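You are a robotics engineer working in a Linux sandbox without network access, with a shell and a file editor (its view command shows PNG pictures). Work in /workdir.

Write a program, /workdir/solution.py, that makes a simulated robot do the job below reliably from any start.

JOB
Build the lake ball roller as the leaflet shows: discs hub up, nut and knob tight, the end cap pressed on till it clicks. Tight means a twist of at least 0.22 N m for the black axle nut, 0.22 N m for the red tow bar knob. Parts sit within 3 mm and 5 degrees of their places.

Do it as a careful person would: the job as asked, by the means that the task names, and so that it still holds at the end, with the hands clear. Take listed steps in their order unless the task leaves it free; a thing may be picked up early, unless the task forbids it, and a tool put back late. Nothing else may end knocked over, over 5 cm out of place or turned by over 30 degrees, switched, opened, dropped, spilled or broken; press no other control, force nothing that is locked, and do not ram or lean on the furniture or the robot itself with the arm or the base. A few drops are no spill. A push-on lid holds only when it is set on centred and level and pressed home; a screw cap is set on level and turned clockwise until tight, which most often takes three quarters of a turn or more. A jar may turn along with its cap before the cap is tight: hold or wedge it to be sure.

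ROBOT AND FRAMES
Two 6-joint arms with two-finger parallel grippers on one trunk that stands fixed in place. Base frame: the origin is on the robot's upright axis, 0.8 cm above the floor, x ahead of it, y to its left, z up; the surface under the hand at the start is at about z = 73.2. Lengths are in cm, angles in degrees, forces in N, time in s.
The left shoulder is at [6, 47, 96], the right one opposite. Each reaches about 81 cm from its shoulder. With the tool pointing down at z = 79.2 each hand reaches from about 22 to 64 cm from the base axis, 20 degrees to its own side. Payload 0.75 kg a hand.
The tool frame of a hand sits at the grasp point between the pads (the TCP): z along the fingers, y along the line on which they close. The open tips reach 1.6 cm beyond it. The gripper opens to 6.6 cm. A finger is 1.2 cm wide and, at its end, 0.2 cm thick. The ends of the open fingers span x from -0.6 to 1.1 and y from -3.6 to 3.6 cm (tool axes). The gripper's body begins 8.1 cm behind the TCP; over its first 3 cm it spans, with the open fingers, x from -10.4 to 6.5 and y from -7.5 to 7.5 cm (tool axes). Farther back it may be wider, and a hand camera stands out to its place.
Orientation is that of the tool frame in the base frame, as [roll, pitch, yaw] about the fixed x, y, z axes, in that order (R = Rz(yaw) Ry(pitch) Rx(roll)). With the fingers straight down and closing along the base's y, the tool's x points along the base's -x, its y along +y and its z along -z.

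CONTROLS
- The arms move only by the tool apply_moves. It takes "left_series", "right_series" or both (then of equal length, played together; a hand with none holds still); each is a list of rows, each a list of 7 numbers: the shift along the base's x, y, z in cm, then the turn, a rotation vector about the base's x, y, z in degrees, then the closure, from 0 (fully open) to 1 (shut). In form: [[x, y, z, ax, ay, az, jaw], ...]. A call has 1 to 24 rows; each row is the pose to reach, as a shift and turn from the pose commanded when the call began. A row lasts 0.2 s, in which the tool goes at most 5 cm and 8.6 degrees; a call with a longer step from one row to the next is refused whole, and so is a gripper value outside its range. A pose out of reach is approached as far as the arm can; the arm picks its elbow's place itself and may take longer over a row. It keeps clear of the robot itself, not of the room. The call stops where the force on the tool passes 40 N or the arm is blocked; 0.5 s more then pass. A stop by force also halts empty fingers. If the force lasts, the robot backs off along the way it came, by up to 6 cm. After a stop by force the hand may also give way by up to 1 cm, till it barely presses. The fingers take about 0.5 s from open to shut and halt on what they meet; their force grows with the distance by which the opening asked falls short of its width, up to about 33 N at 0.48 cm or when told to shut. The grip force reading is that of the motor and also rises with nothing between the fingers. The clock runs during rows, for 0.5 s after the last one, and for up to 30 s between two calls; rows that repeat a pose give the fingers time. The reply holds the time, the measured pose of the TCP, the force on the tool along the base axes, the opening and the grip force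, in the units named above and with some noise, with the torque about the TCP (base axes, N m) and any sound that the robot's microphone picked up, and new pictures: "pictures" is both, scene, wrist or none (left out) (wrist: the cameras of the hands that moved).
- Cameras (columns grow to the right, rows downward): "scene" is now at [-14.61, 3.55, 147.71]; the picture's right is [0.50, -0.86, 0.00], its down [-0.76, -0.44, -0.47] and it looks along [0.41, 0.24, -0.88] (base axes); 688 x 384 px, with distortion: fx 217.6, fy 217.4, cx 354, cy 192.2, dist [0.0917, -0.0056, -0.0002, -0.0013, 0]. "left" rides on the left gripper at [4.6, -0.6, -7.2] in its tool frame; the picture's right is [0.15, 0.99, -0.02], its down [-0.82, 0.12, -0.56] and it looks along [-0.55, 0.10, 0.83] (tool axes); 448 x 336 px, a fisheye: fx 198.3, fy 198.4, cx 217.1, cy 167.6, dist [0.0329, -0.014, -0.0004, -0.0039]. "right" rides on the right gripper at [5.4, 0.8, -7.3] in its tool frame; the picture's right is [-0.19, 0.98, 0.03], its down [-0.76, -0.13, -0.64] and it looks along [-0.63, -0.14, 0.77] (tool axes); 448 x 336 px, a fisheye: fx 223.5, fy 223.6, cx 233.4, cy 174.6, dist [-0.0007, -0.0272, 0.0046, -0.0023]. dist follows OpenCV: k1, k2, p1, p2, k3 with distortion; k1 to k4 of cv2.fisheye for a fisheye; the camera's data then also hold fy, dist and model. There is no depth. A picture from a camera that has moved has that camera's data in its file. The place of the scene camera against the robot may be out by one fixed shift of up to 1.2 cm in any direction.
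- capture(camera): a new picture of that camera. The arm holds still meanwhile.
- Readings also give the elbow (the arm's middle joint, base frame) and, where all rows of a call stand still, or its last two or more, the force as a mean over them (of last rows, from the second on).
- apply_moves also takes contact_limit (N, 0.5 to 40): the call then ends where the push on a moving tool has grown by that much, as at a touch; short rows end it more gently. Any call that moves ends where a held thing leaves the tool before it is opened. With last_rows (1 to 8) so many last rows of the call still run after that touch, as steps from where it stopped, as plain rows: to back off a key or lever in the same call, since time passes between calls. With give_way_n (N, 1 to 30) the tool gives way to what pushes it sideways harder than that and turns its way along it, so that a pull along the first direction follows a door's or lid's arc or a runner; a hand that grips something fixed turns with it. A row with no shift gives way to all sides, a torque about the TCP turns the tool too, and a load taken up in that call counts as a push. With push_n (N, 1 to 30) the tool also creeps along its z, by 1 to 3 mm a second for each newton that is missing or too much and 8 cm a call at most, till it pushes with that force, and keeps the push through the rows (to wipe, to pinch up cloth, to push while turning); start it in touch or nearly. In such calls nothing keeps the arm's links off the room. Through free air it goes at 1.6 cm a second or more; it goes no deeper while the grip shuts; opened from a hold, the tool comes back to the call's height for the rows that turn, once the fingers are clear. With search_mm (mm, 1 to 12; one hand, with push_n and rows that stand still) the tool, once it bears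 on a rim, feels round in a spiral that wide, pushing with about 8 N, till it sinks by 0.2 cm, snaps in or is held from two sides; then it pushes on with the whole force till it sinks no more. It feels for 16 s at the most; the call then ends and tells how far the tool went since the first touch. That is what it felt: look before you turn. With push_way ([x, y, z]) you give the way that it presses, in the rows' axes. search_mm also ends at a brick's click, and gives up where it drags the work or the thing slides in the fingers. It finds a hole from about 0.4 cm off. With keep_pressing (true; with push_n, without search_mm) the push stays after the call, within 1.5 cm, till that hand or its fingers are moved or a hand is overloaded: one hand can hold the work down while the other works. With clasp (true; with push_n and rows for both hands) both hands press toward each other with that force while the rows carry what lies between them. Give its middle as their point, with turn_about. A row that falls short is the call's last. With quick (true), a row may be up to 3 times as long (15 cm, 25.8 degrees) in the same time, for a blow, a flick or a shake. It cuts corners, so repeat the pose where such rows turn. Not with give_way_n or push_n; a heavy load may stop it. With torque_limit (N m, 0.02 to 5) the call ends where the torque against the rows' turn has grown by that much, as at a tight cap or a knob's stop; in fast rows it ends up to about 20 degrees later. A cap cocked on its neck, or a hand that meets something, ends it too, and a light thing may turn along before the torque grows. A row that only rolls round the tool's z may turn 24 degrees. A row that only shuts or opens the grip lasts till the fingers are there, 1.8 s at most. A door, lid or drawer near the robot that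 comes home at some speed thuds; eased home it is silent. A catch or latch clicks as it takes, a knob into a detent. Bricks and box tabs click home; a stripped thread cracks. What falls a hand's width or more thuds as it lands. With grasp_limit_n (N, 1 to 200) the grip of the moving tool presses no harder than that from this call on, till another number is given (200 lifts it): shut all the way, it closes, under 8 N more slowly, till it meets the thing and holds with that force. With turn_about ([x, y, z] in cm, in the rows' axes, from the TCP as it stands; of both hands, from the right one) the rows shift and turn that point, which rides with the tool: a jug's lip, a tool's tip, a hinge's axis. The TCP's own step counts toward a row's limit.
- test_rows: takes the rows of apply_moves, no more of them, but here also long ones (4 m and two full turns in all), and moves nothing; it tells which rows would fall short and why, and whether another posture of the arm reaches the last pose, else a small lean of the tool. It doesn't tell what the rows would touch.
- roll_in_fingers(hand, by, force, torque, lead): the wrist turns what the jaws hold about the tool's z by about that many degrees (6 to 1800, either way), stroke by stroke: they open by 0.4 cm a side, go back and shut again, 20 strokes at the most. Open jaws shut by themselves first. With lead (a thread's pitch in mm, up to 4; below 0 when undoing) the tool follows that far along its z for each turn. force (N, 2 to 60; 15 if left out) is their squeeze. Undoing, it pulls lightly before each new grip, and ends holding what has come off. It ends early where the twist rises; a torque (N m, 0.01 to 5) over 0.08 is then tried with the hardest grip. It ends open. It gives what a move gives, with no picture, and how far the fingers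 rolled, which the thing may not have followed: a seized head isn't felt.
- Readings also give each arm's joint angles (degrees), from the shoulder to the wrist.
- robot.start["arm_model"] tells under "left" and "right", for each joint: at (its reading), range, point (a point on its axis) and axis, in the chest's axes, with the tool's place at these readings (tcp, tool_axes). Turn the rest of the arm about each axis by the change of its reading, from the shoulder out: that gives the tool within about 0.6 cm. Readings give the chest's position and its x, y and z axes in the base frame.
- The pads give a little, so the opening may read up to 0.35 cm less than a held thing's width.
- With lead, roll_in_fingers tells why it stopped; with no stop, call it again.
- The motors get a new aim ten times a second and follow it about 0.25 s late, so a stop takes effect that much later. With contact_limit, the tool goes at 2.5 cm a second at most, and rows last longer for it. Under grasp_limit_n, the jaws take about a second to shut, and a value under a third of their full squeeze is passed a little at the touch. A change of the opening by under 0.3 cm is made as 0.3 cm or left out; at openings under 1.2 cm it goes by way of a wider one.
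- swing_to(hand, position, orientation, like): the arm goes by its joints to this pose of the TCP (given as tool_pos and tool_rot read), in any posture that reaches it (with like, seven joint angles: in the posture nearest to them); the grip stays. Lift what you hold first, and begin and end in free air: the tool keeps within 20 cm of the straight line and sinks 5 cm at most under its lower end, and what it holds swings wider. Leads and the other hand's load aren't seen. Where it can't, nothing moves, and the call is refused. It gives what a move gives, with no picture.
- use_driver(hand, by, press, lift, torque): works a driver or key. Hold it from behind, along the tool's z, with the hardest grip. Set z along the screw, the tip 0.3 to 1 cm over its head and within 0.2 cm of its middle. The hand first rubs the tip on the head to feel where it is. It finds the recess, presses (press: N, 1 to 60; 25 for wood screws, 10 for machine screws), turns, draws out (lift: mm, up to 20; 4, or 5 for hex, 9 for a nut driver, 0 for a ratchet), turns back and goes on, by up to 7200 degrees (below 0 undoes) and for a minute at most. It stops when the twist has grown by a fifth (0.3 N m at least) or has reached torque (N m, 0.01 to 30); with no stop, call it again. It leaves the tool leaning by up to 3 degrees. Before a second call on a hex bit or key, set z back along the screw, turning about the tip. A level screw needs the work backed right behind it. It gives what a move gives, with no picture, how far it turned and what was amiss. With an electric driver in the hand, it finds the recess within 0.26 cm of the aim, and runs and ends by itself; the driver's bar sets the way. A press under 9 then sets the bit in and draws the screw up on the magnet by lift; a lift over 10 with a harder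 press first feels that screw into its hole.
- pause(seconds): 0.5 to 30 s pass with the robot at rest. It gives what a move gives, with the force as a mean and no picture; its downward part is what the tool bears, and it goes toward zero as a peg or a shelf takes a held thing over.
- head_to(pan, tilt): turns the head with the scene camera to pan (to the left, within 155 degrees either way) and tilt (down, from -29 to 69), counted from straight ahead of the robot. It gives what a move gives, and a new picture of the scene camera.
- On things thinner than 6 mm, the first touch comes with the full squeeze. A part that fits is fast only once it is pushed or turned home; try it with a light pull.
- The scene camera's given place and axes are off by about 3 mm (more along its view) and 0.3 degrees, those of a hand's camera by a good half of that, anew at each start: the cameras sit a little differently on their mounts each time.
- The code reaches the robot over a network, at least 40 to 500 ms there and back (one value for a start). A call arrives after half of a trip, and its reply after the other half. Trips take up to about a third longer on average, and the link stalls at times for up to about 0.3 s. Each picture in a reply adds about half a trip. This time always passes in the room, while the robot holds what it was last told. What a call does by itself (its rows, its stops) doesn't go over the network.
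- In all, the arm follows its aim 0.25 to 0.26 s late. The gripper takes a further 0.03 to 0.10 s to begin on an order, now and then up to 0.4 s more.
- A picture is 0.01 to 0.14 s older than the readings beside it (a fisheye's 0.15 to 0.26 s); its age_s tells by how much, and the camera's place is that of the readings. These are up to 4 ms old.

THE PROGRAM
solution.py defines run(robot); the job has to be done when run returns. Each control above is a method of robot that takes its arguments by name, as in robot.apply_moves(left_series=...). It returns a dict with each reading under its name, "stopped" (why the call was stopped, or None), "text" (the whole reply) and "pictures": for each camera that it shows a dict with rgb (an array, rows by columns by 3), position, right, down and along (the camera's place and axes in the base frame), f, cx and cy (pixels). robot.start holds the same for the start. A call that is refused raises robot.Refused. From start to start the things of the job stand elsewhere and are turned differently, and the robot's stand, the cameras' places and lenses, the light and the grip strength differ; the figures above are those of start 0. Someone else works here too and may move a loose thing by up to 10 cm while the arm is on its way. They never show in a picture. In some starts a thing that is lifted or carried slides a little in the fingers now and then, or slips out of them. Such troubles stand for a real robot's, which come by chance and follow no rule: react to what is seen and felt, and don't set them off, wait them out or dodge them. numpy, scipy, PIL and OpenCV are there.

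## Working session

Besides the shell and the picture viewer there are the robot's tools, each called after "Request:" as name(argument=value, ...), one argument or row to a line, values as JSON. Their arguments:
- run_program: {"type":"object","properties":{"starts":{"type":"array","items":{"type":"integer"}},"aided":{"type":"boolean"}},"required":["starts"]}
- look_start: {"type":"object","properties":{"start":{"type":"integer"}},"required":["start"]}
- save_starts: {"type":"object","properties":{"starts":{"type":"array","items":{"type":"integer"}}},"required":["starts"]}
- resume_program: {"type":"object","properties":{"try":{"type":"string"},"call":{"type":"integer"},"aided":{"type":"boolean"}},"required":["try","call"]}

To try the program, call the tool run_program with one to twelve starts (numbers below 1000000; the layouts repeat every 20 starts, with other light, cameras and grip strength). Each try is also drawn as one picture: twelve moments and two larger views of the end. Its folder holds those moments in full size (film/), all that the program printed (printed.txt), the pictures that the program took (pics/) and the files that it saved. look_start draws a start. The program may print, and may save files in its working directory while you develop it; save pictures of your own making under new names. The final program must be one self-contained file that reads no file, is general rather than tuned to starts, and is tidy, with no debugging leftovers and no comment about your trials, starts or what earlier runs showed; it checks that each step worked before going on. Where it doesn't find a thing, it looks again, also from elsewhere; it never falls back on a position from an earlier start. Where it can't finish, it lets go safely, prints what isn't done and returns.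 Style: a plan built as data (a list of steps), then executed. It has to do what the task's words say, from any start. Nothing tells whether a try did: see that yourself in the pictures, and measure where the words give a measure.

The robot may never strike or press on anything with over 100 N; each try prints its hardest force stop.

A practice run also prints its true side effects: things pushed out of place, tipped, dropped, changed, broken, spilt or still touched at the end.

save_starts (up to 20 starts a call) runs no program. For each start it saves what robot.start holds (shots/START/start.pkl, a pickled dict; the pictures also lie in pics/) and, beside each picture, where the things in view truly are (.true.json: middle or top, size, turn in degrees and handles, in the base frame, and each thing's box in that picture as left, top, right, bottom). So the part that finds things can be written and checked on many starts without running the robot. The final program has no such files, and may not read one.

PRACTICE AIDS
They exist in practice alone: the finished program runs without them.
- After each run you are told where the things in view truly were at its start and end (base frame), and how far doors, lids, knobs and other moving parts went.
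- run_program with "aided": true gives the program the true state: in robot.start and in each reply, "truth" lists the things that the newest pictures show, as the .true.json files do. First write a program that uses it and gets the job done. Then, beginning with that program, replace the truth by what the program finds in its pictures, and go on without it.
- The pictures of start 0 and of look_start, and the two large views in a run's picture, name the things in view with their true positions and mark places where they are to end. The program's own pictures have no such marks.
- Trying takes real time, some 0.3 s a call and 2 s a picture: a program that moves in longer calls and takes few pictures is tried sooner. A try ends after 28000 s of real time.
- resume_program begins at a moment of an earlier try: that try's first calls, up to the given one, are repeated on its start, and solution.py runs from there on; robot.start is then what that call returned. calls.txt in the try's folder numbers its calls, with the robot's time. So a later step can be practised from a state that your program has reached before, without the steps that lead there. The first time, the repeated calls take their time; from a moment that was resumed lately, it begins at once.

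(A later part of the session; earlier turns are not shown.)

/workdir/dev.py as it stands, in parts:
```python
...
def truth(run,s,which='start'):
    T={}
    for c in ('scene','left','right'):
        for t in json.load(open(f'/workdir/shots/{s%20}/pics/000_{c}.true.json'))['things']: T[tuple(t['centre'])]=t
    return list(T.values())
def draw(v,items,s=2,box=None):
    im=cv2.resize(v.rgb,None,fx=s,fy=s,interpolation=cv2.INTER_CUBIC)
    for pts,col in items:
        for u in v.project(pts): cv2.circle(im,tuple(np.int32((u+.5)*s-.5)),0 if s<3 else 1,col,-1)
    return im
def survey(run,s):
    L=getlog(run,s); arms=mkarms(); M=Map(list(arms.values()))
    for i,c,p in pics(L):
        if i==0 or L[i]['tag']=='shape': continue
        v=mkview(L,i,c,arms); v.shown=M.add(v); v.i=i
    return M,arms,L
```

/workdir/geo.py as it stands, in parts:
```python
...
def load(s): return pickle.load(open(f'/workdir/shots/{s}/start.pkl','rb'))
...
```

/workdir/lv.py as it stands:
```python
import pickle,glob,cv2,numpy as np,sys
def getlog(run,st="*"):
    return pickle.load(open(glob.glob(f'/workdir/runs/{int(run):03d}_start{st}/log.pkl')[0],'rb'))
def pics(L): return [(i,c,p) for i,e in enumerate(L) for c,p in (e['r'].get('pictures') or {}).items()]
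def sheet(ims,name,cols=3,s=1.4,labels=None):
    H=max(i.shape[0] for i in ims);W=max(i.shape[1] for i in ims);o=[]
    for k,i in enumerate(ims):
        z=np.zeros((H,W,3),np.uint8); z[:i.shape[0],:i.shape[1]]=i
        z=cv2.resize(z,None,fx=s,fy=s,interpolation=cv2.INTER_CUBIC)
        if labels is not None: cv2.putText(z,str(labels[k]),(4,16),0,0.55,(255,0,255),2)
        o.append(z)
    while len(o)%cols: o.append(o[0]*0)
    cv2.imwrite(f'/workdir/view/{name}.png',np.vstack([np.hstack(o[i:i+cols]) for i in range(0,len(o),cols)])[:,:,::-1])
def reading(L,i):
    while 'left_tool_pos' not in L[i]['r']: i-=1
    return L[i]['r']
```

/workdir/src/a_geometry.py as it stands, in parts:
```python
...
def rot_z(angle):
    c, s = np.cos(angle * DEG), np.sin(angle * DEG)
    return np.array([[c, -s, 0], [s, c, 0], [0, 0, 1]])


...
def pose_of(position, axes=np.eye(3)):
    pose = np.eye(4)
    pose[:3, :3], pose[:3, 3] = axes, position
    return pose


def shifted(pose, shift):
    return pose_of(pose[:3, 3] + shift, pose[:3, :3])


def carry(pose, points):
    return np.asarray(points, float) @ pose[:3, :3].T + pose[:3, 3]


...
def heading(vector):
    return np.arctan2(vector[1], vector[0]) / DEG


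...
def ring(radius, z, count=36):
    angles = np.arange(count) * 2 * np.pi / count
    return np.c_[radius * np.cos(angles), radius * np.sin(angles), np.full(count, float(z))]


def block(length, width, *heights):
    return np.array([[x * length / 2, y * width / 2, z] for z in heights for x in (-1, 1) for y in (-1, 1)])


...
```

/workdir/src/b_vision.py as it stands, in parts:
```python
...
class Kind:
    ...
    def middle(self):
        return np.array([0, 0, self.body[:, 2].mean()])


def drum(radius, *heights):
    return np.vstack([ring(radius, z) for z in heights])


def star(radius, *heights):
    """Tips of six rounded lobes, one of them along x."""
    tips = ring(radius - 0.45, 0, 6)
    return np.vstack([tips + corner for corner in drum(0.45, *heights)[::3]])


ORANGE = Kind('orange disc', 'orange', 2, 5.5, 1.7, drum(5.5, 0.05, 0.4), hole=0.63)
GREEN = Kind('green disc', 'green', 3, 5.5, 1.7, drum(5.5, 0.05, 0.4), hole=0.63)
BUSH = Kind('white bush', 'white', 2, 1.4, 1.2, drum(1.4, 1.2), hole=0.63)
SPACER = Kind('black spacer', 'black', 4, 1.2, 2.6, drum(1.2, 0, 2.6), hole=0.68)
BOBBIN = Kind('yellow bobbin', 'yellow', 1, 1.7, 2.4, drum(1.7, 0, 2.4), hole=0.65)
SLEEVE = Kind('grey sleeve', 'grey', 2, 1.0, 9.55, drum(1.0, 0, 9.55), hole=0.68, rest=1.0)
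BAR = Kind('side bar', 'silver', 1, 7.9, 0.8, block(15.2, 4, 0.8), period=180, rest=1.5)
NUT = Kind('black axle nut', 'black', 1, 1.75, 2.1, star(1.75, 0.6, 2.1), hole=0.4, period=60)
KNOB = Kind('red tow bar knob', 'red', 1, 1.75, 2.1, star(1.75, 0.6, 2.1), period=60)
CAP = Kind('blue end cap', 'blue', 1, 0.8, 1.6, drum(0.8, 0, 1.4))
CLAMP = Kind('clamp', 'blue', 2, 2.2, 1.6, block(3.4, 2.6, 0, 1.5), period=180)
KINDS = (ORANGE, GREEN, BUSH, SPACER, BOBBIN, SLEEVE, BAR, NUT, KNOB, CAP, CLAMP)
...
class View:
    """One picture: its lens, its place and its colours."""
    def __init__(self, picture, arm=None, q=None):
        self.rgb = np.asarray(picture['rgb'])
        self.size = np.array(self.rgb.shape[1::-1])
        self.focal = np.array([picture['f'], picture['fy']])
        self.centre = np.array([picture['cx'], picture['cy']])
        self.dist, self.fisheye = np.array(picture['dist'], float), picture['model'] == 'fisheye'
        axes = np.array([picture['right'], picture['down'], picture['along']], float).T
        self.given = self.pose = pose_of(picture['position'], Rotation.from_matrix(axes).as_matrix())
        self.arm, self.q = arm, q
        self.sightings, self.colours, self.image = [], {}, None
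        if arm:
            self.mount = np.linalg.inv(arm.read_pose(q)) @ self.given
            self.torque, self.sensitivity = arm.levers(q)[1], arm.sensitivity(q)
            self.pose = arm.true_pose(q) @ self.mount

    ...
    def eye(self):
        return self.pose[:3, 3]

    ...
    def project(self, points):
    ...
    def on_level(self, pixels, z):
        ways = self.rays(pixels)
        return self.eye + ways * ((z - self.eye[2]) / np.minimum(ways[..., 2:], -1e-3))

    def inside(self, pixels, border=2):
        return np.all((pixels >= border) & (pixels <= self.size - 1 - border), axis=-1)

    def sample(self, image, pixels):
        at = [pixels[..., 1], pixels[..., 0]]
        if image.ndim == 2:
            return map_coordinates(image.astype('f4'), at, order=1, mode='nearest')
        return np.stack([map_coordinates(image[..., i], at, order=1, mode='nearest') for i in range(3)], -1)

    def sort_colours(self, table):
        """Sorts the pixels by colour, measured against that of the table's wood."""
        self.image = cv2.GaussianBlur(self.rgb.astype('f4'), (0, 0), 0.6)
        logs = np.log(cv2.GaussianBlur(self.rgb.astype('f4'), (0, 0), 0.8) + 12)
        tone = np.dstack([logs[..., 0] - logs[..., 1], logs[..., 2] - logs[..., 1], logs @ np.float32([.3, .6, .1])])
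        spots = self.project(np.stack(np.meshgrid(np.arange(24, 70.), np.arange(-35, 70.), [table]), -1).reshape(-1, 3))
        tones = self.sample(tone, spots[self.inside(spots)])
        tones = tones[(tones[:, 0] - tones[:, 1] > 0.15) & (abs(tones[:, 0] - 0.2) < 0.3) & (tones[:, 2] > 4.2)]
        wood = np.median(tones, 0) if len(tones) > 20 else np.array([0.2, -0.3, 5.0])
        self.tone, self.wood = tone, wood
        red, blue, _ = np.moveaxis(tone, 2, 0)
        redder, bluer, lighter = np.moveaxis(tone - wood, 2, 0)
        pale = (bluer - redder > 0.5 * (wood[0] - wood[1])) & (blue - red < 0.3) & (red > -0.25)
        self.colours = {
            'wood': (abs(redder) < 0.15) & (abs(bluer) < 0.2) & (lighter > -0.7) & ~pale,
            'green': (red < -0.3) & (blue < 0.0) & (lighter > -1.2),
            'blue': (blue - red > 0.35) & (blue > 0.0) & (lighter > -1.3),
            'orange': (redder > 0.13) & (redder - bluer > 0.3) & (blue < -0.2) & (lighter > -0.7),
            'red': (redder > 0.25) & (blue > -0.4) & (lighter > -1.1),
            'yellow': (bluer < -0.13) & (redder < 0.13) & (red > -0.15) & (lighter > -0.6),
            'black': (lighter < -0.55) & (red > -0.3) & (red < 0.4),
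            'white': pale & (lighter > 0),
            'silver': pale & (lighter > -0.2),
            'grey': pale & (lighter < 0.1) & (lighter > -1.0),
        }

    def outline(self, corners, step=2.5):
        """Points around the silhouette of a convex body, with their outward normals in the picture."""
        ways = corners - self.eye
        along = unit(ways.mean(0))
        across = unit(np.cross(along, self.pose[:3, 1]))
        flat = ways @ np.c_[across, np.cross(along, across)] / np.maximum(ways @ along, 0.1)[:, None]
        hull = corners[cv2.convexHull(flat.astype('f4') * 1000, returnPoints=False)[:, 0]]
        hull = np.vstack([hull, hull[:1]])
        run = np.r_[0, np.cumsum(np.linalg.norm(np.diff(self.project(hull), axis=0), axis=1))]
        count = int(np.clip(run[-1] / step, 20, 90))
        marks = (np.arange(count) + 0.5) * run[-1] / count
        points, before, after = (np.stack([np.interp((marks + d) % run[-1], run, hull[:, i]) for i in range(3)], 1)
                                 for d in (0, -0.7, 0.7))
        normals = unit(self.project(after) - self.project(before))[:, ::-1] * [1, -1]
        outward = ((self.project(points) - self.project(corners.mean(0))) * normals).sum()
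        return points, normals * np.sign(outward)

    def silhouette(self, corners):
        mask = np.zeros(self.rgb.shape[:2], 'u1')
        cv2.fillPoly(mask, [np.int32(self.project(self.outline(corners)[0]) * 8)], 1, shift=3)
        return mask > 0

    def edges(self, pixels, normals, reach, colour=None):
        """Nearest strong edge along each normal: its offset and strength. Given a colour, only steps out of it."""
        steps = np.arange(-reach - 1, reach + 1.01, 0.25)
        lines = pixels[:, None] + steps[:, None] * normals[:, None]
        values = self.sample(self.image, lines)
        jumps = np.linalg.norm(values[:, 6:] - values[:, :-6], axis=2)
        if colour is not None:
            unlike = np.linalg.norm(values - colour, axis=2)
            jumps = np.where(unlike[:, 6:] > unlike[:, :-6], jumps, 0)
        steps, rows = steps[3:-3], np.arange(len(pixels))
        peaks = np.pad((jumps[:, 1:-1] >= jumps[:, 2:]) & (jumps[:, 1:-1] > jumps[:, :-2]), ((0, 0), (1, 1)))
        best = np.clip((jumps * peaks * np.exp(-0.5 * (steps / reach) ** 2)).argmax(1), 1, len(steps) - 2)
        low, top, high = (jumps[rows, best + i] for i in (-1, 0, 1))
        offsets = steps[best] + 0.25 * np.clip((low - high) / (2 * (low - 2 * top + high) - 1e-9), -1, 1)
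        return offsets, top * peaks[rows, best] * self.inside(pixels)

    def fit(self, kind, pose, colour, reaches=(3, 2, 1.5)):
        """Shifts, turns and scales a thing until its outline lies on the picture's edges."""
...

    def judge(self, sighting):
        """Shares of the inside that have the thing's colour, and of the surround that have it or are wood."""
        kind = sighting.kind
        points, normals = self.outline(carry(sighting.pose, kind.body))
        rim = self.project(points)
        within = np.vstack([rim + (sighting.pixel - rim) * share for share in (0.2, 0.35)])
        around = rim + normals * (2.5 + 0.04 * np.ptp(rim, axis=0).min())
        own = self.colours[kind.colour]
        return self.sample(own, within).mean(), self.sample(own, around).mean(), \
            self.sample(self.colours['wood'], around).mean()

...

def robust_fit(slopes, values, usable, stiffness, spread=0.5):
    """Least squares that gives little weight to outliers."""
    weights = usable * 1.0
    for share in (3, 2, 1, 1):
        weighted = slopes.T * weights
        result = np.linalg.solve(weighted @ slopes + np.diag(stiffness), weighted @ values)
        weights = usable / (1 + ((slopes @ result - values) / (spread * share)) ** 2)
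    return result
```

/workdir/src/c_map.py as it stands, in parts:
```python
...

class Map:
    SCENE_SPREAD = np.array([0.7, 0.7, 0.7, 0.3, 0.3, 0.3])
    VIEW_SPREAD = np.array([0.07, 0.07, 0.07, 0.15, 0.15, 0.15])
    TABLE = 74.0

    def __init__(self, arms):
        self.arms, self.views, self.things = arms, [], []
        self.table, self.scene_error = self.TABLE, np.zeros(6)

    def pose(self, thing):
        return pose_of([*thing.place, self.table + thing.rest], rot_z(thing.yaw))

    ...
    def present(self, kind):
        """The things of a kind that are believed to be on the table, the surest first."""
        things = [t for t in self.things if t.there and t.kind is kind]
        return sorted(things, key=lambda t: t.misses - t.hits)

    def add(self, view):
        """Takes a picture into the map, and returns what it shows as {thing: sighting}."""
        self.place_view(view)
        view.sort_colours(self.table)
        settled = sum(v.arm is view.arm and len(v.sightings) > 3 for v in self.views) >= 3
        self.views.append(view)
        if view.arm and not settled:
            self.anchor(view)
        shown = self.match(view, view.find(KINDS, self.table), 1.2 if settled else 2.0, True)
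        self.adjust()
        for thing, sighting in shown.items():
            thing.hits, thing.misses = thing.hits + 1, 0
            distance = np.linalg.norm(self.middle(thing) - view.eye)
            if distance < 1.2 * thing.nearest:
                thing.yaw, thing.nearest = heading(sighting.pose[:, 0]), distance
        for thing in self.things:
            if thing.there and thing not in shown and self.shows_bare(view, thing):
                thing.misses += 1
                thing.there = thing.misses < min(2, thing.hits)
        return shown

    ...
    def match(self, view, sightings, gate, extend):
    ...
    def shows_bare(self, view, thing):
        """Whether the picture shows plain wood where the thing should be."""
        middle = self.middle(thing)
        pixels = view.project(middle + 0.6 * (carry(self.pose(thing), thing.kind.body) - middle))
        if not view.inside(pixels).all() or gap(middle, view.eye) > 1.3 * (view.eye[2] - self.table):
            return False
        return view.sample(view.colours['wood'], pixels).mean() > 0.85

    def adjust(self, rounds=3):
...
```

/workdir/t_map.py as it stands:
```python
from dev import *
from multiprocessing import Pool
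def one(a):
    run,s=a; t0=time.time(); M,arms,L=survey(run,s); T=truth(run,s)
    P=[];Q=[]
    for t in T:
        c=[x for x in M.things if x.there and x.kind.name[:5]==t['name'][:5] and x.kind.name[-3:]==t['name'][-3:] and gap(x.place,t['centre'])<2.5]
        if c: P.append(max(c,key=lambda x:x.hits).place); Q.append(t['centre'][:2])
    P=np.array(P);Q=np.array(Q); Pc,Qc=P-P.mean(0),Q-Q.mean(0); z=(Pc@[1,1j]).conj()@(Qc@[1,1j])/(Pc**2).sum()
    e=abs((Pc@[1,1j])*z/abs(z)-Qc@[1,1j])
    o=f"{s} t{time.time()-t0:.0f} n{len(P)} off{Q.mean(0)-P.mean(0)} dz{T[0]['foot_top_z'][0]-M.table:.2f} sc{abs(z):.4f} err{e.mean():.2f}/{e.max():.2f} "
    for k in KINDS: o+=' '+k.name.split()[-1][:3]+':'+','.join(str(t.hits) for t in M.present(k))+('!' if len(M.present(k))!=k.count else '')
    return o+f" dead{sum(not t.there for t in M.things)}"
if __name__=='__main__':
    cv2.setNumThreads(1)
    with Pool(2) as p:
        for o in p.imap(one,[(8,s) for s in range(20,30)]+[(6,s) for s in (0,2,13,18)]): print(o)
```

```bash
cd /workdir && cat > t_rod.py <<'E'
from dev import *
V=[]
for d in pickle.load(open('views0.pkl','rb')):
    v=View.__new__(View); v.__dict__=d; V.append(v)
T=73.18; F=pose_of([54.28,26.65,T],rot_z(83.55))
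ax,tw=2.9,-6.4; zs,za,zt=22.3,26.5,24.0
def crop(v,c,items,r=28,s=6):
    u=v.project(c); im=draw(v,items,s); x,y=np.int32(u*s); im=np.pad(im,((r*s,r*s),(r*s,r*s),(0,0))); return im[y:y+2*r*s,x:x+2*r*s]
ims=[]
items=[(carry(F,np.vstack([ring(.4,za,12)+[ax,0,0],ring(.4,zt,12)+[tw,0,0]])),(255,0,0)),(carry(F,np.vstack([ring(.6,z,12)+[x,0,0] for z in(zs,.8) for x in (ax,tw)])),(0,0,255))]
for x,z in((ax,za-2),(tw,zt-1)):
    c=carry(F,[x,0,z]); W=sorted([v for v in V if v.inside(v.project(c),20) and v.sample(v.image,v.project(c)[None]).mean()>70],key=lambda v:np.linalg.norm(v.eye-c))
    for v in W[:12]: ims.append(crop(v,c,items,27))
sheet(ims,'a',cols=6,s=1)
E
rm -f view/a.png; python3 t_rod.py
```

```text
(no output)
```

View /workdir/view/a.png

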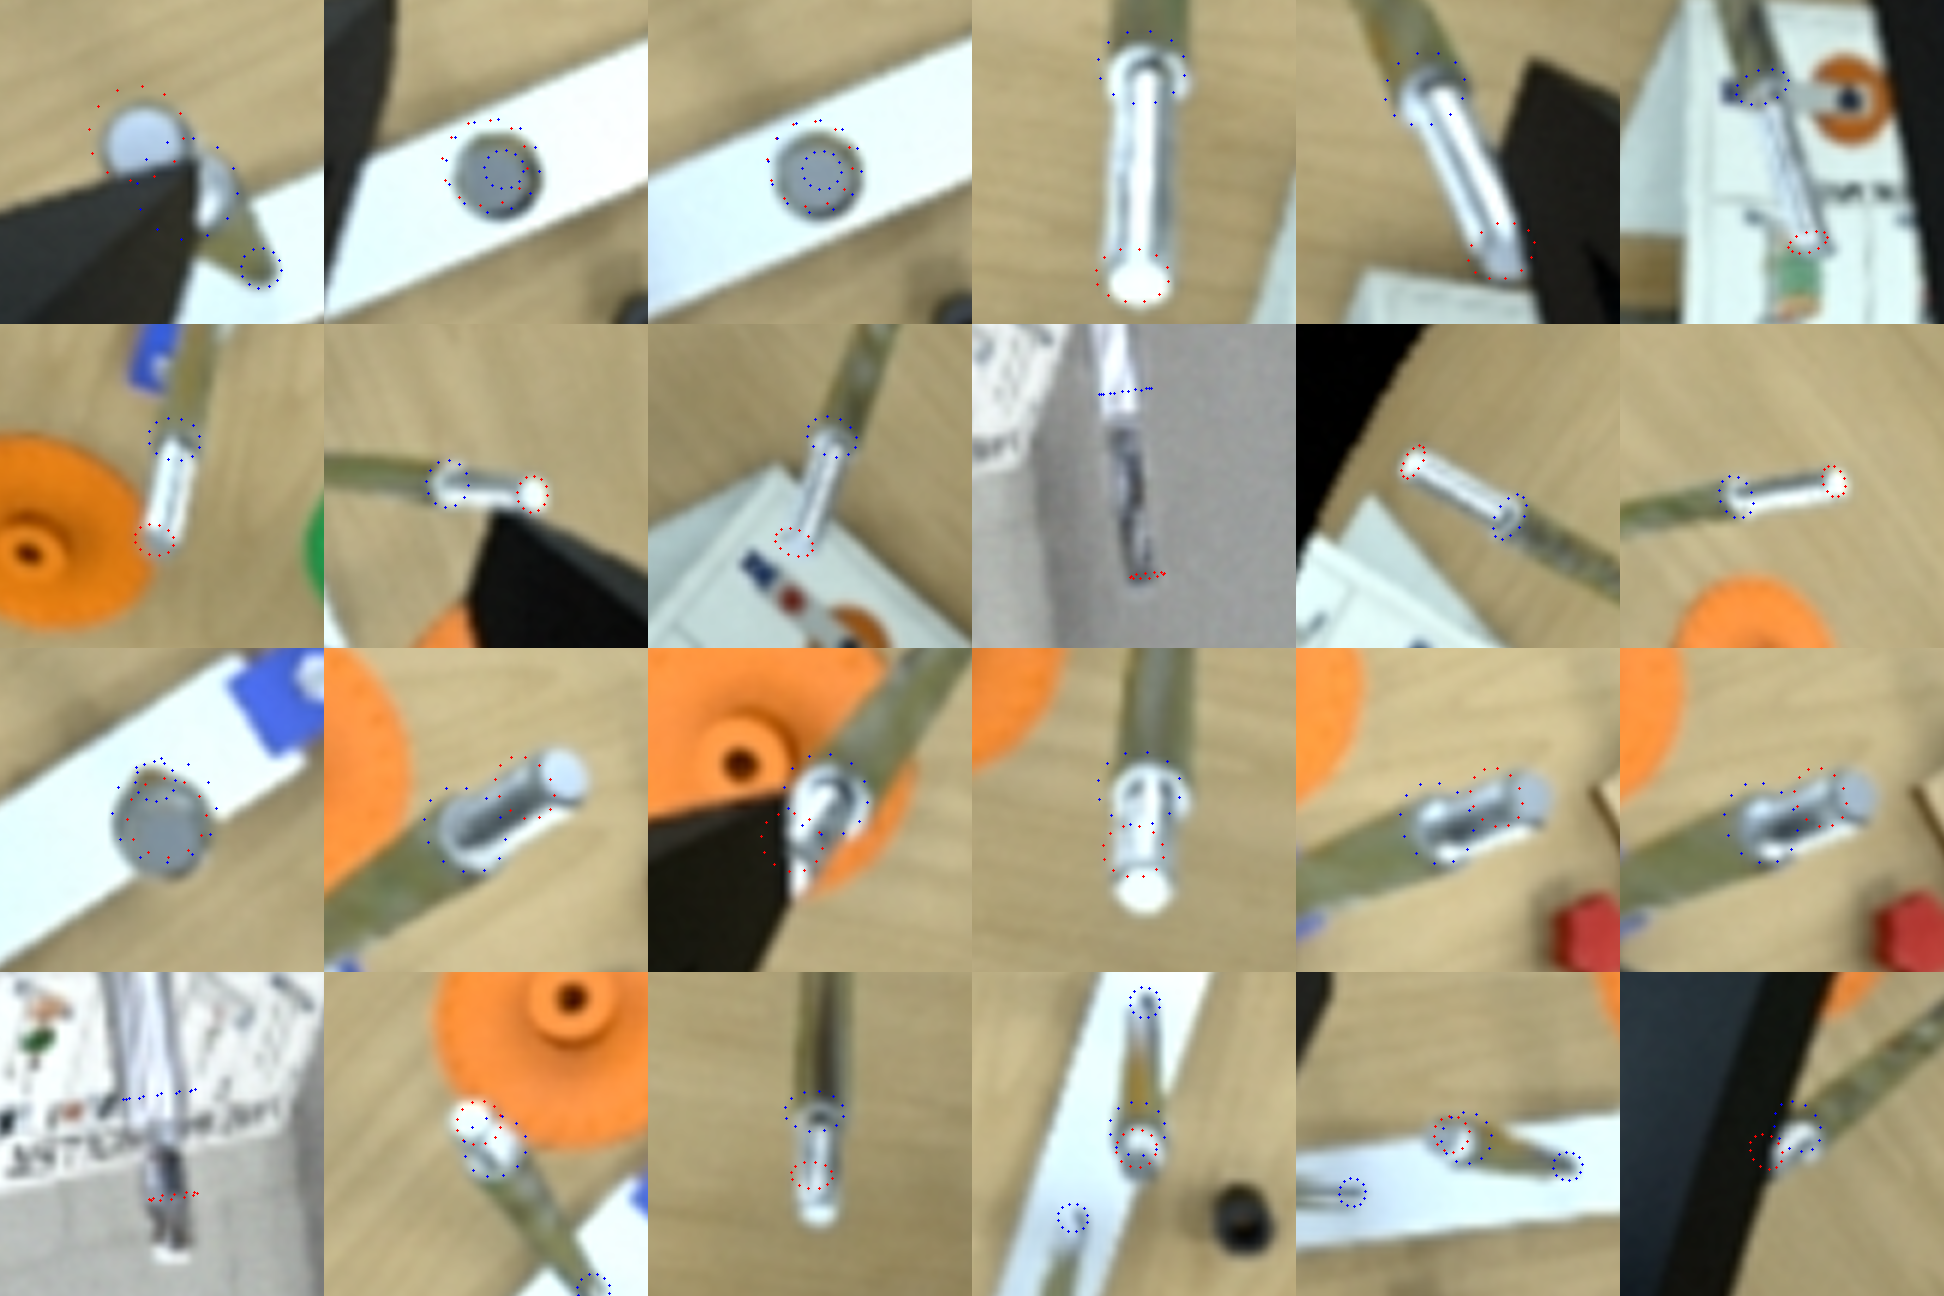

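```bash
cd /workdir
python3 - <<'E'
import re
f='src/b_vision.py'; s=open('/workdir/'+f).read()
s=s.replace("star(1.75, 0.6, 2.1), hole=0.4","star(1.75, 0.9, 1.9), hole=0.4").replace("star(1.75, 0.6, 2.1), period","star(1.75, 0.9, 1.9), period")
s=s.replace("1, 0.8, 1.6, drum(0.8, 0, 1.4))","1, 0.8, 1.5, drum(0.8, 0, 1.3))").replace("block(3.4, 2.6, 0, 1.5)","block(3.7, 2.7, 0, 1.43)")
open('/workdir/'+f,'w').write(s)
E
cat > t_col.py <<'E'
from dev import *
from multiprocessing import Pool
def one(a):
    run,s=a; M,arms,L=survey(run,s); out=[]
    things=[t for k in KINDS for t in M.present(k)[:k.count]]
    for v in M.views:
        for t in things:
            m=M.middle(t); X=carry(M.pose(t),t.kind.body); P,N=v.outline(X); u=v.project(P)
            if gap(m,v.eye)>1.2*(v.eye[2]-M.table) or not v.inside(u,4).all(): continue
            around=u+N*4; w=v.sample(v.colours['wood'],around).mean()
            if w<.55: continue
            c=v.project(m); inn=np.vstack([u+(c-u)*k for k in(.25,.4)]); tone=v.sample(v.tone,inn)
            x,y=np.int32(c); r=int(np.ptp(u,axis=0).max()*.8)+4; im=np.pad(v.rgb,((r,r),(r,r),(0,0)))[y:y+2*r,x:x+2*r]
            mk=np.pad(v.colours[t.kind.colour],r)[y:y+2*r,x:x+2*r]
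            out.append(dict(s=s,cam=v.arm.name if v.arm else 'scene',kind=t.kind.name,ok=t in v.shown,tone=np.median(tone,0),tones=tone,wood=v.wood,im=im,mk=mk,i=v.i,sc=v.shown[t].scale if t in v.shown else 0))
    return out
if __name__=='__main__':
    cv2.setNumThreads(1)
    with Pool(2) as p: D=sum(p.map(one,[(8,s) for s in range(20,30)]+[(6,s) for s in (0,2,13,18)]),[])
    pickle.dump(D,open('col.pkl','wb'))
    for k in KINDS:
        d=[x for x in D if x['kind']==k.name]; T=np.array([np.r_[x['tone'][:2],x['tone']-x['wood']] for x in d])
        print(k.name,len(d),'rate %.2f'%np.mean([x['ok'] for x in d]),*np.percentile(T,[2,50,98],axis=0).T,'sc',np.percentile([x['sc'] for x in d if x['ok']],[2,50,98]))
    rng=np.random.default_rng(0); rows=[]
    for k in KINDS:
        d=[x for x in D if x['kind']==k.name and not x['ok']]; rng.shuffle(d); ims=[]
        for x in d[:12]:
            a=cv2.resize(x['im'],(80,80),interpolation=cv2.INTER_CUBIC); m=cv2.resize(x['mk'].astype('u1')*255,(80,80),interpolation=0)
            cv2.putText(m,f"{x['s']}{x['cam'][0]}{x['i']}",(0,10),0,.4,128); ims+=[a,np.dstack([m]*3)]
        ims+=[np.zeros((80,80,3),'u1')]*(24-len(ims)); rows.append(np.hstack(ims))
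    cv2.imwrite('view/a.png',np.vstack(rows)[:,:,::-1])
E
rm -f view/a.png; OMP_NUM_THREADS=1 python3 t_col.py
```

```text
orange disc 241 rate 0.90 [0.4  0.57 0.91] [-2.03 -0.86 -0.3 ] [0.24 0.42 0.66] [-1.76 -0.61  0.14] [-0.38 -0.17  0.02] sc [0.96 0.99 1.01]
green disc 352 rate 0.99 [-1.36 -1.   -0.7 ] [-1.11 -0.58 -0.43] [-1.57 -1.17 -0.81] [-0.67 -0.29  0.05] [-0.73 -0.46 -0.25] sc [0.97 0.99 1.  ]
white bush 345 rate 0.97 [-0.12 -0.02  0.11] [-0.1  -0.02  0.04] [-0.29 -0.18 -0.1 ] [0.14 0.27 0.53] [0.09 0.34 0.55] sc [0.96 1.02 1.07]
black spacer 588 rate 0.90 [-0.11  0.08  0.35] [-0.47 -0.16  0.01] [-0.19 -0.08  0.07] [-0.11  0.13  0.43] [-1.63 -1.15 -0.7 ] sc [0.86 0.95 0.99]
yellow bobbin 158 rate 0.83 [0.   0.11 0.29] [-1.88 -1.04 -0.52] [-0.11 -0.04  0.03] [-1.43 -0.74 -0.26] [-0.26  0.14  0.36] sc [0.9  1.01 1.08]
grey sleeve 233 rate 0.52 [-0.09  0.01  0.23] [-0.19 -0.05  0.05] [-0.22 -0.13 -0.05] [0.04 0.25 0.47] [-0.58 -0.33  0.  ] sc [0.89 0.97 1.1 ]
side bar 129 rate 0.96 [-0.13 -0.04  0.11] [-0.06  0.    0.08] [-0.3  -0.19 -0.14] [0.13 0.32 0.51] [-0.01  0.32  0.67] sc [0.99 1.01 1.03]
black axle nut 157 rate 0.78 [-0.16  0.01  0.2 ] [-0.25 -0.03  0.08] [-0.26 -0.16 -0.07] [0.07 0.26 0.49] [-1.36 -1.   -0.53] sc [0.92 0.96 0.99]
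red tow bar knob 111 rate 0.81 [0.67 0.93 1.23] [-0.52 -0.14  0.17] [0.47 0.79 1.06] [-0.22  0.17  0.51] [-0.89 -0.53 -0.16] sc [0.83 0.98 1.07]
blue end cap 155 rate 0.54 [-0.67 -0.23  0.02] [0.04 0.32 0.52] [-0.84 -0.37 -0.13] [0.35 0.63 0.93] [-0.84 -0.52 -0.13] sc [0.87 0.96 1.01]
clamp 279 rate 0.85 [-0.94 -0.37  0.07] [-0.14  0.54  0.75] [-1.06 -0.59 -0.11] [0.13 0.85 1.14] [-0.86 -0.52 -0.26] sc [0.87 0.99 1.03]
```

View /workdir/view/a.png

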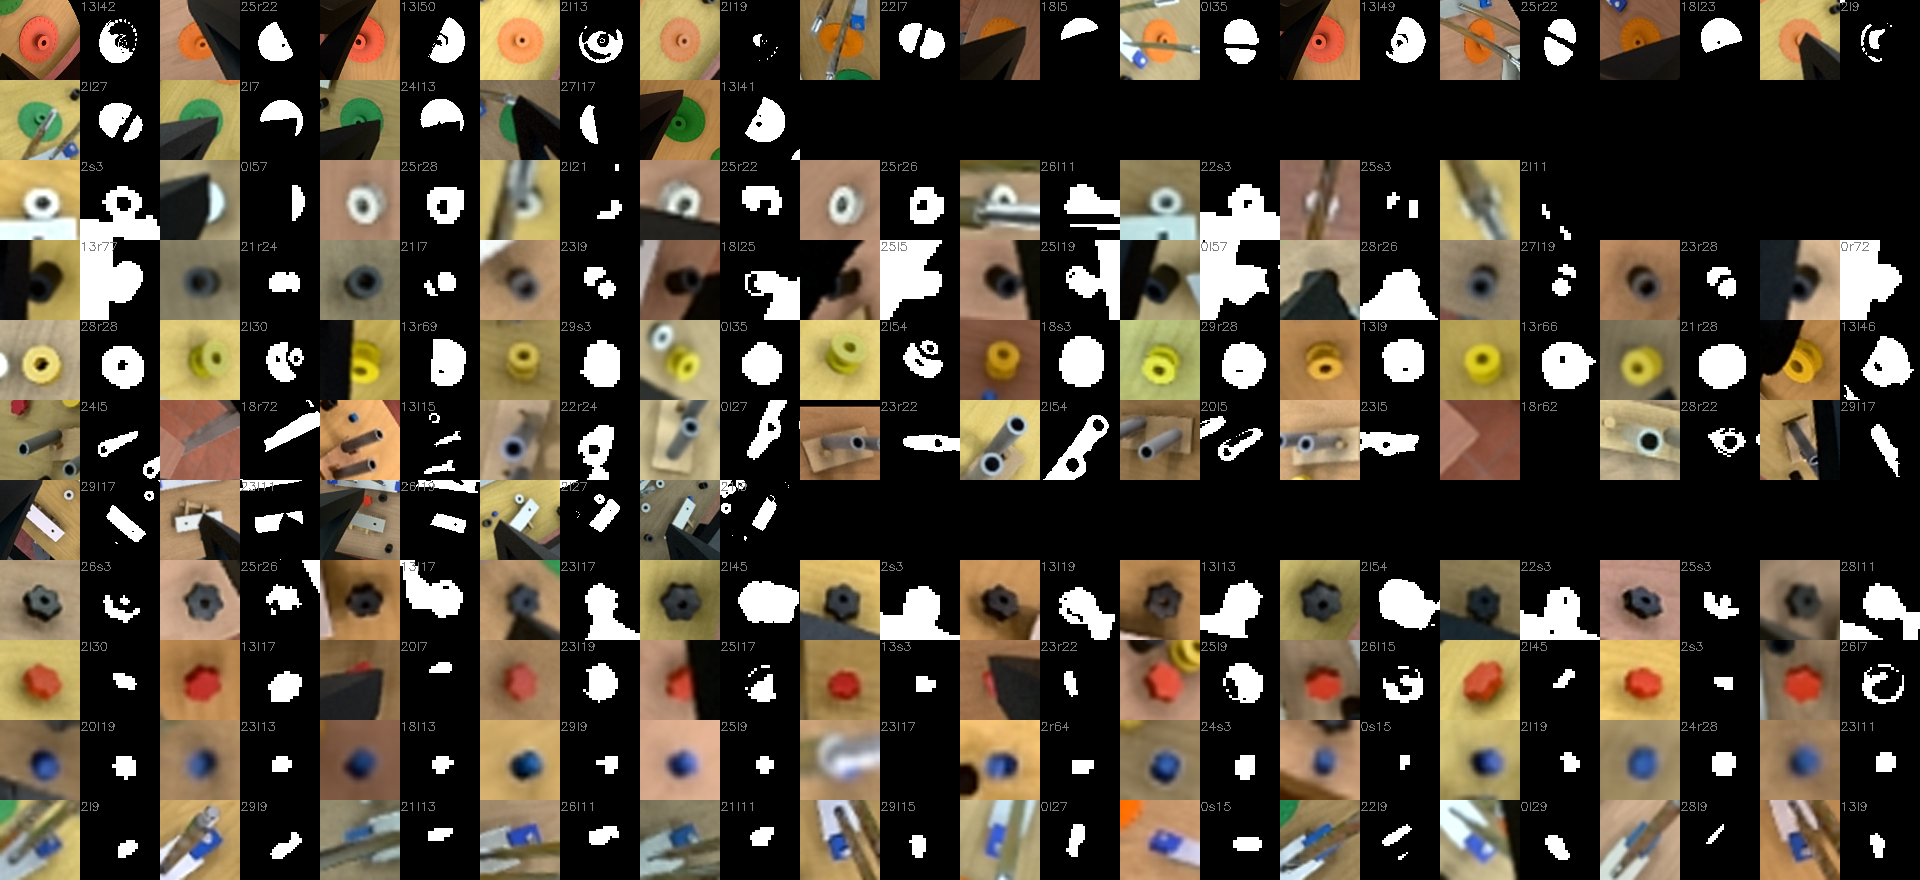

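```bash
cd /workdir && python3 - <<'E'
f='/workdir/src/b_vision.py'; s=open(f).read()
a=s.index("        self.tone, self.wood = tone, wood"); b=s.index("    def outline(")
s=s[:a]+'''        red, blue, light = np.moveaxis(tone, 2, 0)
        redder, bluer, lighter = np.moveaxis(tone - wood, 2, 0)
        paler = (bluer - redder) / (wood[0] - wood[1])
        self.wood = (abs(redder) < 0.14) & (abs(bluer) < 0.25) & (lighter > -0.9) & (paler < 0.45)
        share = self.wood.astype('f4')
        lighter = lighter - cv2.blur(share * lighter.astype('f4'), (61, 61)) / (cv2.blur(share, (61, 61)) + 0.05)
        self.wood &= lighter > -0.5
        self.tone, self.woodtone = tone, wood
        neutral = (blue - red < 0.3) & (red > -0.28)
        self.colours = {
            'green': [(red < -0.3) & (blue < 0.0) & (lighter > -1.2)],
            'blue': [(blue - red > level) & (blue > -0.15) & (lighter > -1.3) & (lighter < 0) for level in (0.1, 0.35)],
            'warm': [(redder > level) & (lighter > -1.1) for level in (0.14, 0.3)],
            'yellow': [(bluer < level) & (redder < 0.12) & (red > -0.2) & (lighter > -0.6) for level in (-0.12, -0.3, -0.6)],
            'black': [(lighter < level) & (red > -0.3) & (redder < 0.25) for level in (-0.35, -0.55, -0.85)],
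            'white': [(paler > 0.5) & neutral & (lighter > level) for level in (-0.15, 0.12)],
            'grey': [(paler > level) & neutral & (lighter < 0.2) & (lighter > -1.0) for level in (0.35, 0.6)],
        }

'''+s[b:]
a=s.index("    def judge("); b=s.index("def robust_fit(")
s=s[:a]+'''    def confirm(self, kind, pose, reach=3.0):
        """Fits a thing from a first guess; None unless shape, size and colour agree and it stands on wood."""
        rim = self.project(self.outline(carry(pose, kind.body))[0])
        if self.inside(rim).mean() < 0.6:
            return None
        within = inward(rim)
        owned = self.sample(self.colours[kind.colour][0], within) > 0.5
        if owned.mean() < 0.3:
            return None
        colour = np.median(self.sample(self.image, within[owned]), 0)
        starts = [pose @ pose_of(0, rot_z(turn)) for turn in ((0, 20, 40) if kind.period == 60 else (0,))]
        sighting = max((self.fit(kind, start, colour, (reach, reach, 2, 1.5)) for start in starts), key=lambda s: s.support)
        points, normals = self.outline(carry(sighting.pose, kind.body))
        rim = self.project(points)
        span = np.sqrt(cv2.contourArea(rim.astype('f4')))
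        if sighting.support < 0.6 or abs(np.log(sighting.scale)) > 0.07 + 1.2 / span:
            return None
        around = rim + normals * (2.5 + 0.04 * span)
        stands_out = any(self.sample(mask, inward(rim)).mean() > 0.6 and self.sample(mask, around).mean() < 0.3
                         for mask in self.colours[kind.colour])
        return sighting if stands_out and self.sample(self.wood, around).mean() > 0.4 else None

    def blobs(self, colour, least=6):
        for mask in self.colours[colour]:
            count, labels, stats, _ = cv2.connectedComponentsWithStats(mask.astype('u1'), connectivity=4)
            for label, (left, top, width, height, area) in enumerate(stats):
                if label and area >= least:
                    yield np.argwhere(labels[top:top + height, left:left + width] == label)[:, ::-1] + [left, top]

    def guess(self, blob, body, level):
        """Pose of an upright body whose foot is at this level and which fills the blob, and its size in pixels."""
        middle = body.mean(0)
        foot = self.on_level(blob.mean(0), level + middle[2]) - middle
        if not (15 < foot[0] < 85 and -55 < foot[1] < 95) or gap(foot, self.eye) > 1.7 * (self.eye[2] - level):
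            return None
        yaw = 90
        if np.ptp(body[:, 0]) > 2 * np.ptp(body[:, 1]):
            spots = self.on_level(blob[::1 + len(blob) // 300], level + middle[2])
            yaw = heading(np.linalg.eigh(np.cov(spots[:, :2].T))[1][:, 1])
        pose = pose_of(foot, rot_z(yaw))
        shape = cv2.moments(self.project(self.outline(carry(pose, body))[0]).astype('f4'))
        if not 0.3 * shape['m00'] < len(blob) < 2 * shape['m00']:
            return None
        centre = np.array([shape['m10'], shape['m01']]) / shape['m00']
        return shifted(pose, foot + middle - self.on_level(centre, level + middle[2])), np.sqrt(shape['m00'])

    def find(self, kinds, table, expected=()):
        """Things of these kinds that stand upright on the table; expected ones are (kind, pose)."""
        found = list(filter(None, (self.confirm(kind, pose, 2.5) for kind, pose in expected)))
        clues = [(kind, kind.colour, kind.body) for kind in kinds]
        clues += [(SLEEVE, 'black', ring(SLEEVE.hole, SLEEVE.height))] * (SLEEVE in kinds)
        blobs = {colour: list(self.blobs(colour)) for colour in {clue[1] for clue in clues}}
        for kind, colour, body in clues:
            for pose, span in filter(None, (self.guess(blob, body, table + kind.rest) for blob in blobs[colour])):
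                if not any(s.kind is kind and gap(s.pose[:, 3], pose[:, 3]) < kind.radius for s in found):
                    found += filter(None, [self.confirm(kind, pose, max(2.0, 0.12 * span))])
        kept = []
        for sighting in sorted(found, key=lambda s: 2 * abs(np.log(s.scale)) - s.support):
            if all(gap(sighting.pose[:, 3], s.pose[:, 3]) > 0.7 * min(s.kind.radius, sighting.kind.radius) + 0.5 for s in kept):
                kept.append(sighting)
        return kept


def inward(rim):
    return np.vstack([rim + (rim.mean(0) - rim) * share for share in (0.2, 0.35)])


'''+s[b:]
a=s.index("    def silhouette("); b=s.index("    def edges(")
s=s[:a]+s[b:]
s=s.replace("'orange disc', 'orange'","'orange disc', 'warm'").replace("knob', 'red'","knob', 'warm'").replace("'side bar', 'silver'","'side bar', 'white'")
s=s.replace("self.sightings, self.colours, self.image = [], {}, None","self.sightings, self.colours, self.image, self.wood = [], {}, None, None")
s=s.replace("drum(1.2, 0, 2.6)","drum(1.17, 0, 2.6)").replace("drum(1.0, 0, 9.55)","drum(0.97, 0.1, 9.45)")
open(f,'w').write(s)
f='/workdir/src/c_map.py'; s=open(f).read()
s=s.replace("view.colours['wood']","view.wood")
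s=s.replace("""        shown = self.match(view, view.find(KINDS, self.table), 1.2 if settled else 2.0, True)
""","""        expected = [(t.kind, self.pose(t)) for t in self.things if t.there and self.faces(view, t)]
        sightings = [s for s in view.find(KINDS, self.table, expected) if not self.on_frame(s.kind, s.pose[:2, 3])]
        shown = self.match(view, sightings, 1.2 if settled else 2.0, True)
""")
s=s.replace("""            if thing.there and thing not in shown and self.shows_bare(view, thing):
                thing.misses += 1
                thing.there = thing.misses < min(2, thing.hits)
""","""            if thing.there and thing not in shown and self.faces(view, thing) and self.shows_bare(view, thing):
                thing.misses += 1
                thing.there = thing.misses < min(2, thing.hits)
            thing.there = thing.there and not self.on_frame(thing.kind, thing.place)
""")
s=s.replace("""        if not view.inside(pixels).all() or gap(middle, view.eye) > 1.3 * (view.eye[2] - self.table):
            return False
        return view.sample(view.wood, pixels).mean() > 0.85
""","""        return view.inside(pixels).all() and view.sample(view.wood, pixels).mean() > 0.85

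    def faces(self, view, thing):
        middle = self.middle(thing)
        return gap(middle, view.eye) < 1.5 * (view.eye[2] - self.table) and view.inside(view.project(middle))

    def frame(self):
        \"\"\"Pose of the clamped frame, x pointing from the tow bar to the axle; None until it is found.\"\"\"
        clamps = self.present(CLAMP)
        pairs = [(a, b) for a in clamps for b in clamps if a.place[1] > b.place[1] and abs(gap(a.place, b.place) - CLAMP_SPAN) < 1.2]
        if not pairs:
            return None
        a, b = max(pairs, key=lambda pair: min(t.hits for t in pair))
        return pose_of([*(a.place + b.place) / 2, self.table], rot_z(heading(a.place - b.place)))

    def on_frame(self, kind, place):
        frame = self.frame()
        if frame is None or kind is CLAMP:
            return False
        along, across = (place - frame[:2, 3]) @ frame[:2, :2]
        return abs(along) < CLAMP_SPAN / 2 + 2 and abs(across) < 1.8
""")
s=s.replace("class Map:\n","CLAMP_SPAN = 23.3\n\n\nclass Map:\n")
open(f,'w').write(s)
E
sed -i "s/v.colours\['wood'\]/v.wood/; s/v.colours\[t.kind.colour\]/v.colours[t.kind.colour][0]/; s/wood=v.wood,/wood=v.woodtone,/" t_col.py
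rm -f view/a.png; OMP_NUM_THREADS=1 python3 t_col.py | sed 's/\[.*sc/sc/';  OMP_NUM_THREADS=1 python3 t_map.py
```

```text
orange disc 241 rate 0.98 sc [0.97 1.   1.01]
green disc 352 rate 0.99 sc [0.97 0.99 1.  ]
white bush 345 rate 0.98 sc [0.94 1.02 1.07]
black spacer 586 rate 0.97 sc [0.89 0.97 1.01]
yellow bobbin 158 rate 0.92 sc [0.88 0.98 1.05]
grey sleeve 269 rate 0.88 sc [0.91 0.99 1.08]
side bar 128 rate 1.00 sc [0.99 1.01 1.03]
black axle nut 157 rate 0.97 sc [0.92 0.96 1.  ]
red tow bar knob 131 rate 0.97 sc [0.9  0.98 1.05]
blue end cap 155 rate 0.81 sc [0.86 0.95 1.03]
clamp 279 rate 0.87 sc [0.87 0.99 1.03]
20 t12 n16 off[0.28 0.08] dz0.04 sc1.0006 err0.06/0.20  dis:9,6 dis:10,7,6 bus:10,9,1! spa:11,10,7,6,3! bob:10 sle:10,8,1,1,1,1,1! bar:10,1! nut:9 kno:11,1! cap:8 cla:8,6 dead8
21 t13 n16 off[ 0.19 -0.18] dz0.19 sc1.0027 err0.20/1.60  dis:9,5 dis:10,9,9 bus:12,11,2,1,1,1! spa:8,8,8,7 bob:11 sle:9,5,5,1,1! bar:8,1! nut:9,2! kno:8,1! cap:6,2,1,1,1! cla:10,7 dead10
22 t10 n16 off[ 0.45 -0.13] dz0.32 sc0.9991 err0.07/0.20  dis:9,8 dis:9,8,6 bus:10,9,2! spa:9,9,8,8,2,1! bob:7 sle:6,6 bar:9,2! nut:8,1! kno:6 cap:10,3! cla:8,7 dead6
23 t10 n16 off[-0.14  0.32] dz0.27 sc0.9983 err0.07/0.18  dis:8,7 dis:7,5,4 bus:12,6,1,1! spa:8,8,7,5,4! bob:9 sle:9,9,1,1! bar:10 nut:9,1! kno:7 cap:5,1! cla:8,8 dead12
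24 t11 n16 off[ 0.48 -0.34] dz0.39 sc1.0005 err0.05/0.09  dis:6,5 dis:9,6,5 bus:10,8 spa:11,10,8,7,2! bob:9 sle:10,9,2,1! bar:11 nut:8 kno:10 cap:8 cla:9,7 dead11
25 t11 n16 off[-0.13 -0.2 ] dz-0.15 sc1.0019 err0.07/0.14  dis:10,8 dis:11,8,8 bus:9,9,1,1,1,1! spa:10,9,7,7,1! bob:9,2! sle:7,4,1,1,1,1,1! bar:8,1! nut:6 kno:9 cap:8,1! cla:10,7 dead8
26 t10 n16 off[ 0.28 -0.1 ] dz0.21 sc0.9998 err0.06/0.14  dis:9,7 dis:9,8,5 bus:11,7,1! spa:10,9,8,7,1! bob:6,3! sle:9,8,2,1,1! bar:8 nut:7,1! kno:10 cap:8,1! cla:9,9 dead19
27 t9 n16 off[0.05 0.12] dz0.13 sc0.9999 err0.06/0.09  dis:8,4 dis:9,8,5 bus:11,10 spa:10,9,8,6 bob:7 sle:9,9,2,1,1,1! bar:8 nut:8,1! kno:11 cap:7 cla:10,7 dead7
28 t10 n16 off[-0.52  0.14] dz0.08 sc1.0013 err0.07/0.16  dis:9,8 dis:10,9,7 bus:11,9,2,1! spa:11,9,8,8,1! bob:6,5! sle:8,7,2,1! bar:7,1! nut:10 kno:10 cap:5 cla:9,8 dead11
29 t12 n16 off[ 0.1 -0.1] dz0.11 sc0.9980 err0.08/0.13  dis:10,7 dis:10,8,8 bus:11,10,1! spa:8,8,8,7,1! bob:12,1! sle:9,6,1,1,1! bar:8 nut:10,1,1! kno:9 cap:7,1! cla:8,8 dead11
0 t26 n16 off[0.04 0.1 ] dz0.07 sc0.9999 err0.05/0.13  dis:17,13 dis:17,16,7 bus:26,25 spa:26,23,23,20,2! bob:25 sle:24,21,1,1! bar:21 nut:24,3,1! kno:18,2,1! cap:23,1,1! cla:16,15 dead25
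2 t25 n16 off[ 0.55 -0.4 ] dz0.13 sc1.0036 err0.14/0.99  dis:18,17 dis:19,17,15 bus:22,18 spa:22,21,20,19,5,2,1! bob:10,6! sle:17,16,2,2,1,1,1! bar:23,1! nut:24,2,1! kno:11,1! cap:16,1! cla:15,12 dead18
13 t25 n16 off[-0.55  0.09] dz-0.03 sc0.9995 err0.06/0.11  dis:21,18,1! dis:18,15,14 bus:23,22,1! spa:27,19,18,16,4,1,1! bob:23 sle:18,15 bar:12 nut:15,1,1! kno:16 cap:13 cla:16,11 dead12
18 t23 n16 off[-0.18  0.01] dz-0.05 sc1.0012 err0.12/0.48  dis:16,13 dis:16,14,12 bus:25,18,1! spa:21,20,20,12 bob:16,1! sle:12,10,2,1,1! bar:17,1! nut:20 kno:14 cap:16 cla:13,12 dead11
```

```bash
cd /workdir && cat > t_fp.py <<'E'
from dev import *
from multiprocessing import Pool
def one(a):
    run,s=a; M,arms,L=survey(run,s); out=[]; T=truth(run,s)
    for k in KINDS:
        for t in M.present(k):
            tr=[x for x in T if x['name'][:5]==k.name[:5] and x['name'][-3:]==k.name[-3:]]
            bad=(min(gap(x['centre'],t.place) for x in tr)>1.2) if tr else t not in M.present(k)[:k.count]
            if not (bad or t not in M.present(k)[:k.count]) or t.hits<2: continue
            for v in [v for v in M.views if t in v.shown][:2]:
                sg=v.shown[t]; P,_=v.outline(carry(sg.pose,k.body)); u=v.project(P); r=int(np.ptp(u,axis=0).max()*.9)+6
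                im=draw(v,[(P,(255,0,255))],4); x,y=np.int32(sg.pixel*4); r*=4
                im=cv2.resize(np.pad(im,((r,r),(r,r),(0,0)))[y:y+2*r,x:x+2*r],(120,120),interpolation=cv2.INTER_AREA)
                cv2.putText(im,f"{s} {k.name.split()[-1][:3]} {t.hits} {sg.support:.2f}",(0,10),0,.4,(0,255,255)); out.append(im)
    return out
if __name__=='__main__':
    cv2.setNumThreads(1)
    with Pool(2) as p: D=sum(p.map(one,[(8,s) for s in range(20,30)]+[(6,s) for s in (0,2,13,18)]),[])
    sheet(D[:64],'a',cols=16,s=1)
E
rm -f view/a.png; OMP_NUM_THREADS=1 python3 t_fp.py
```

```text
(no output)
```

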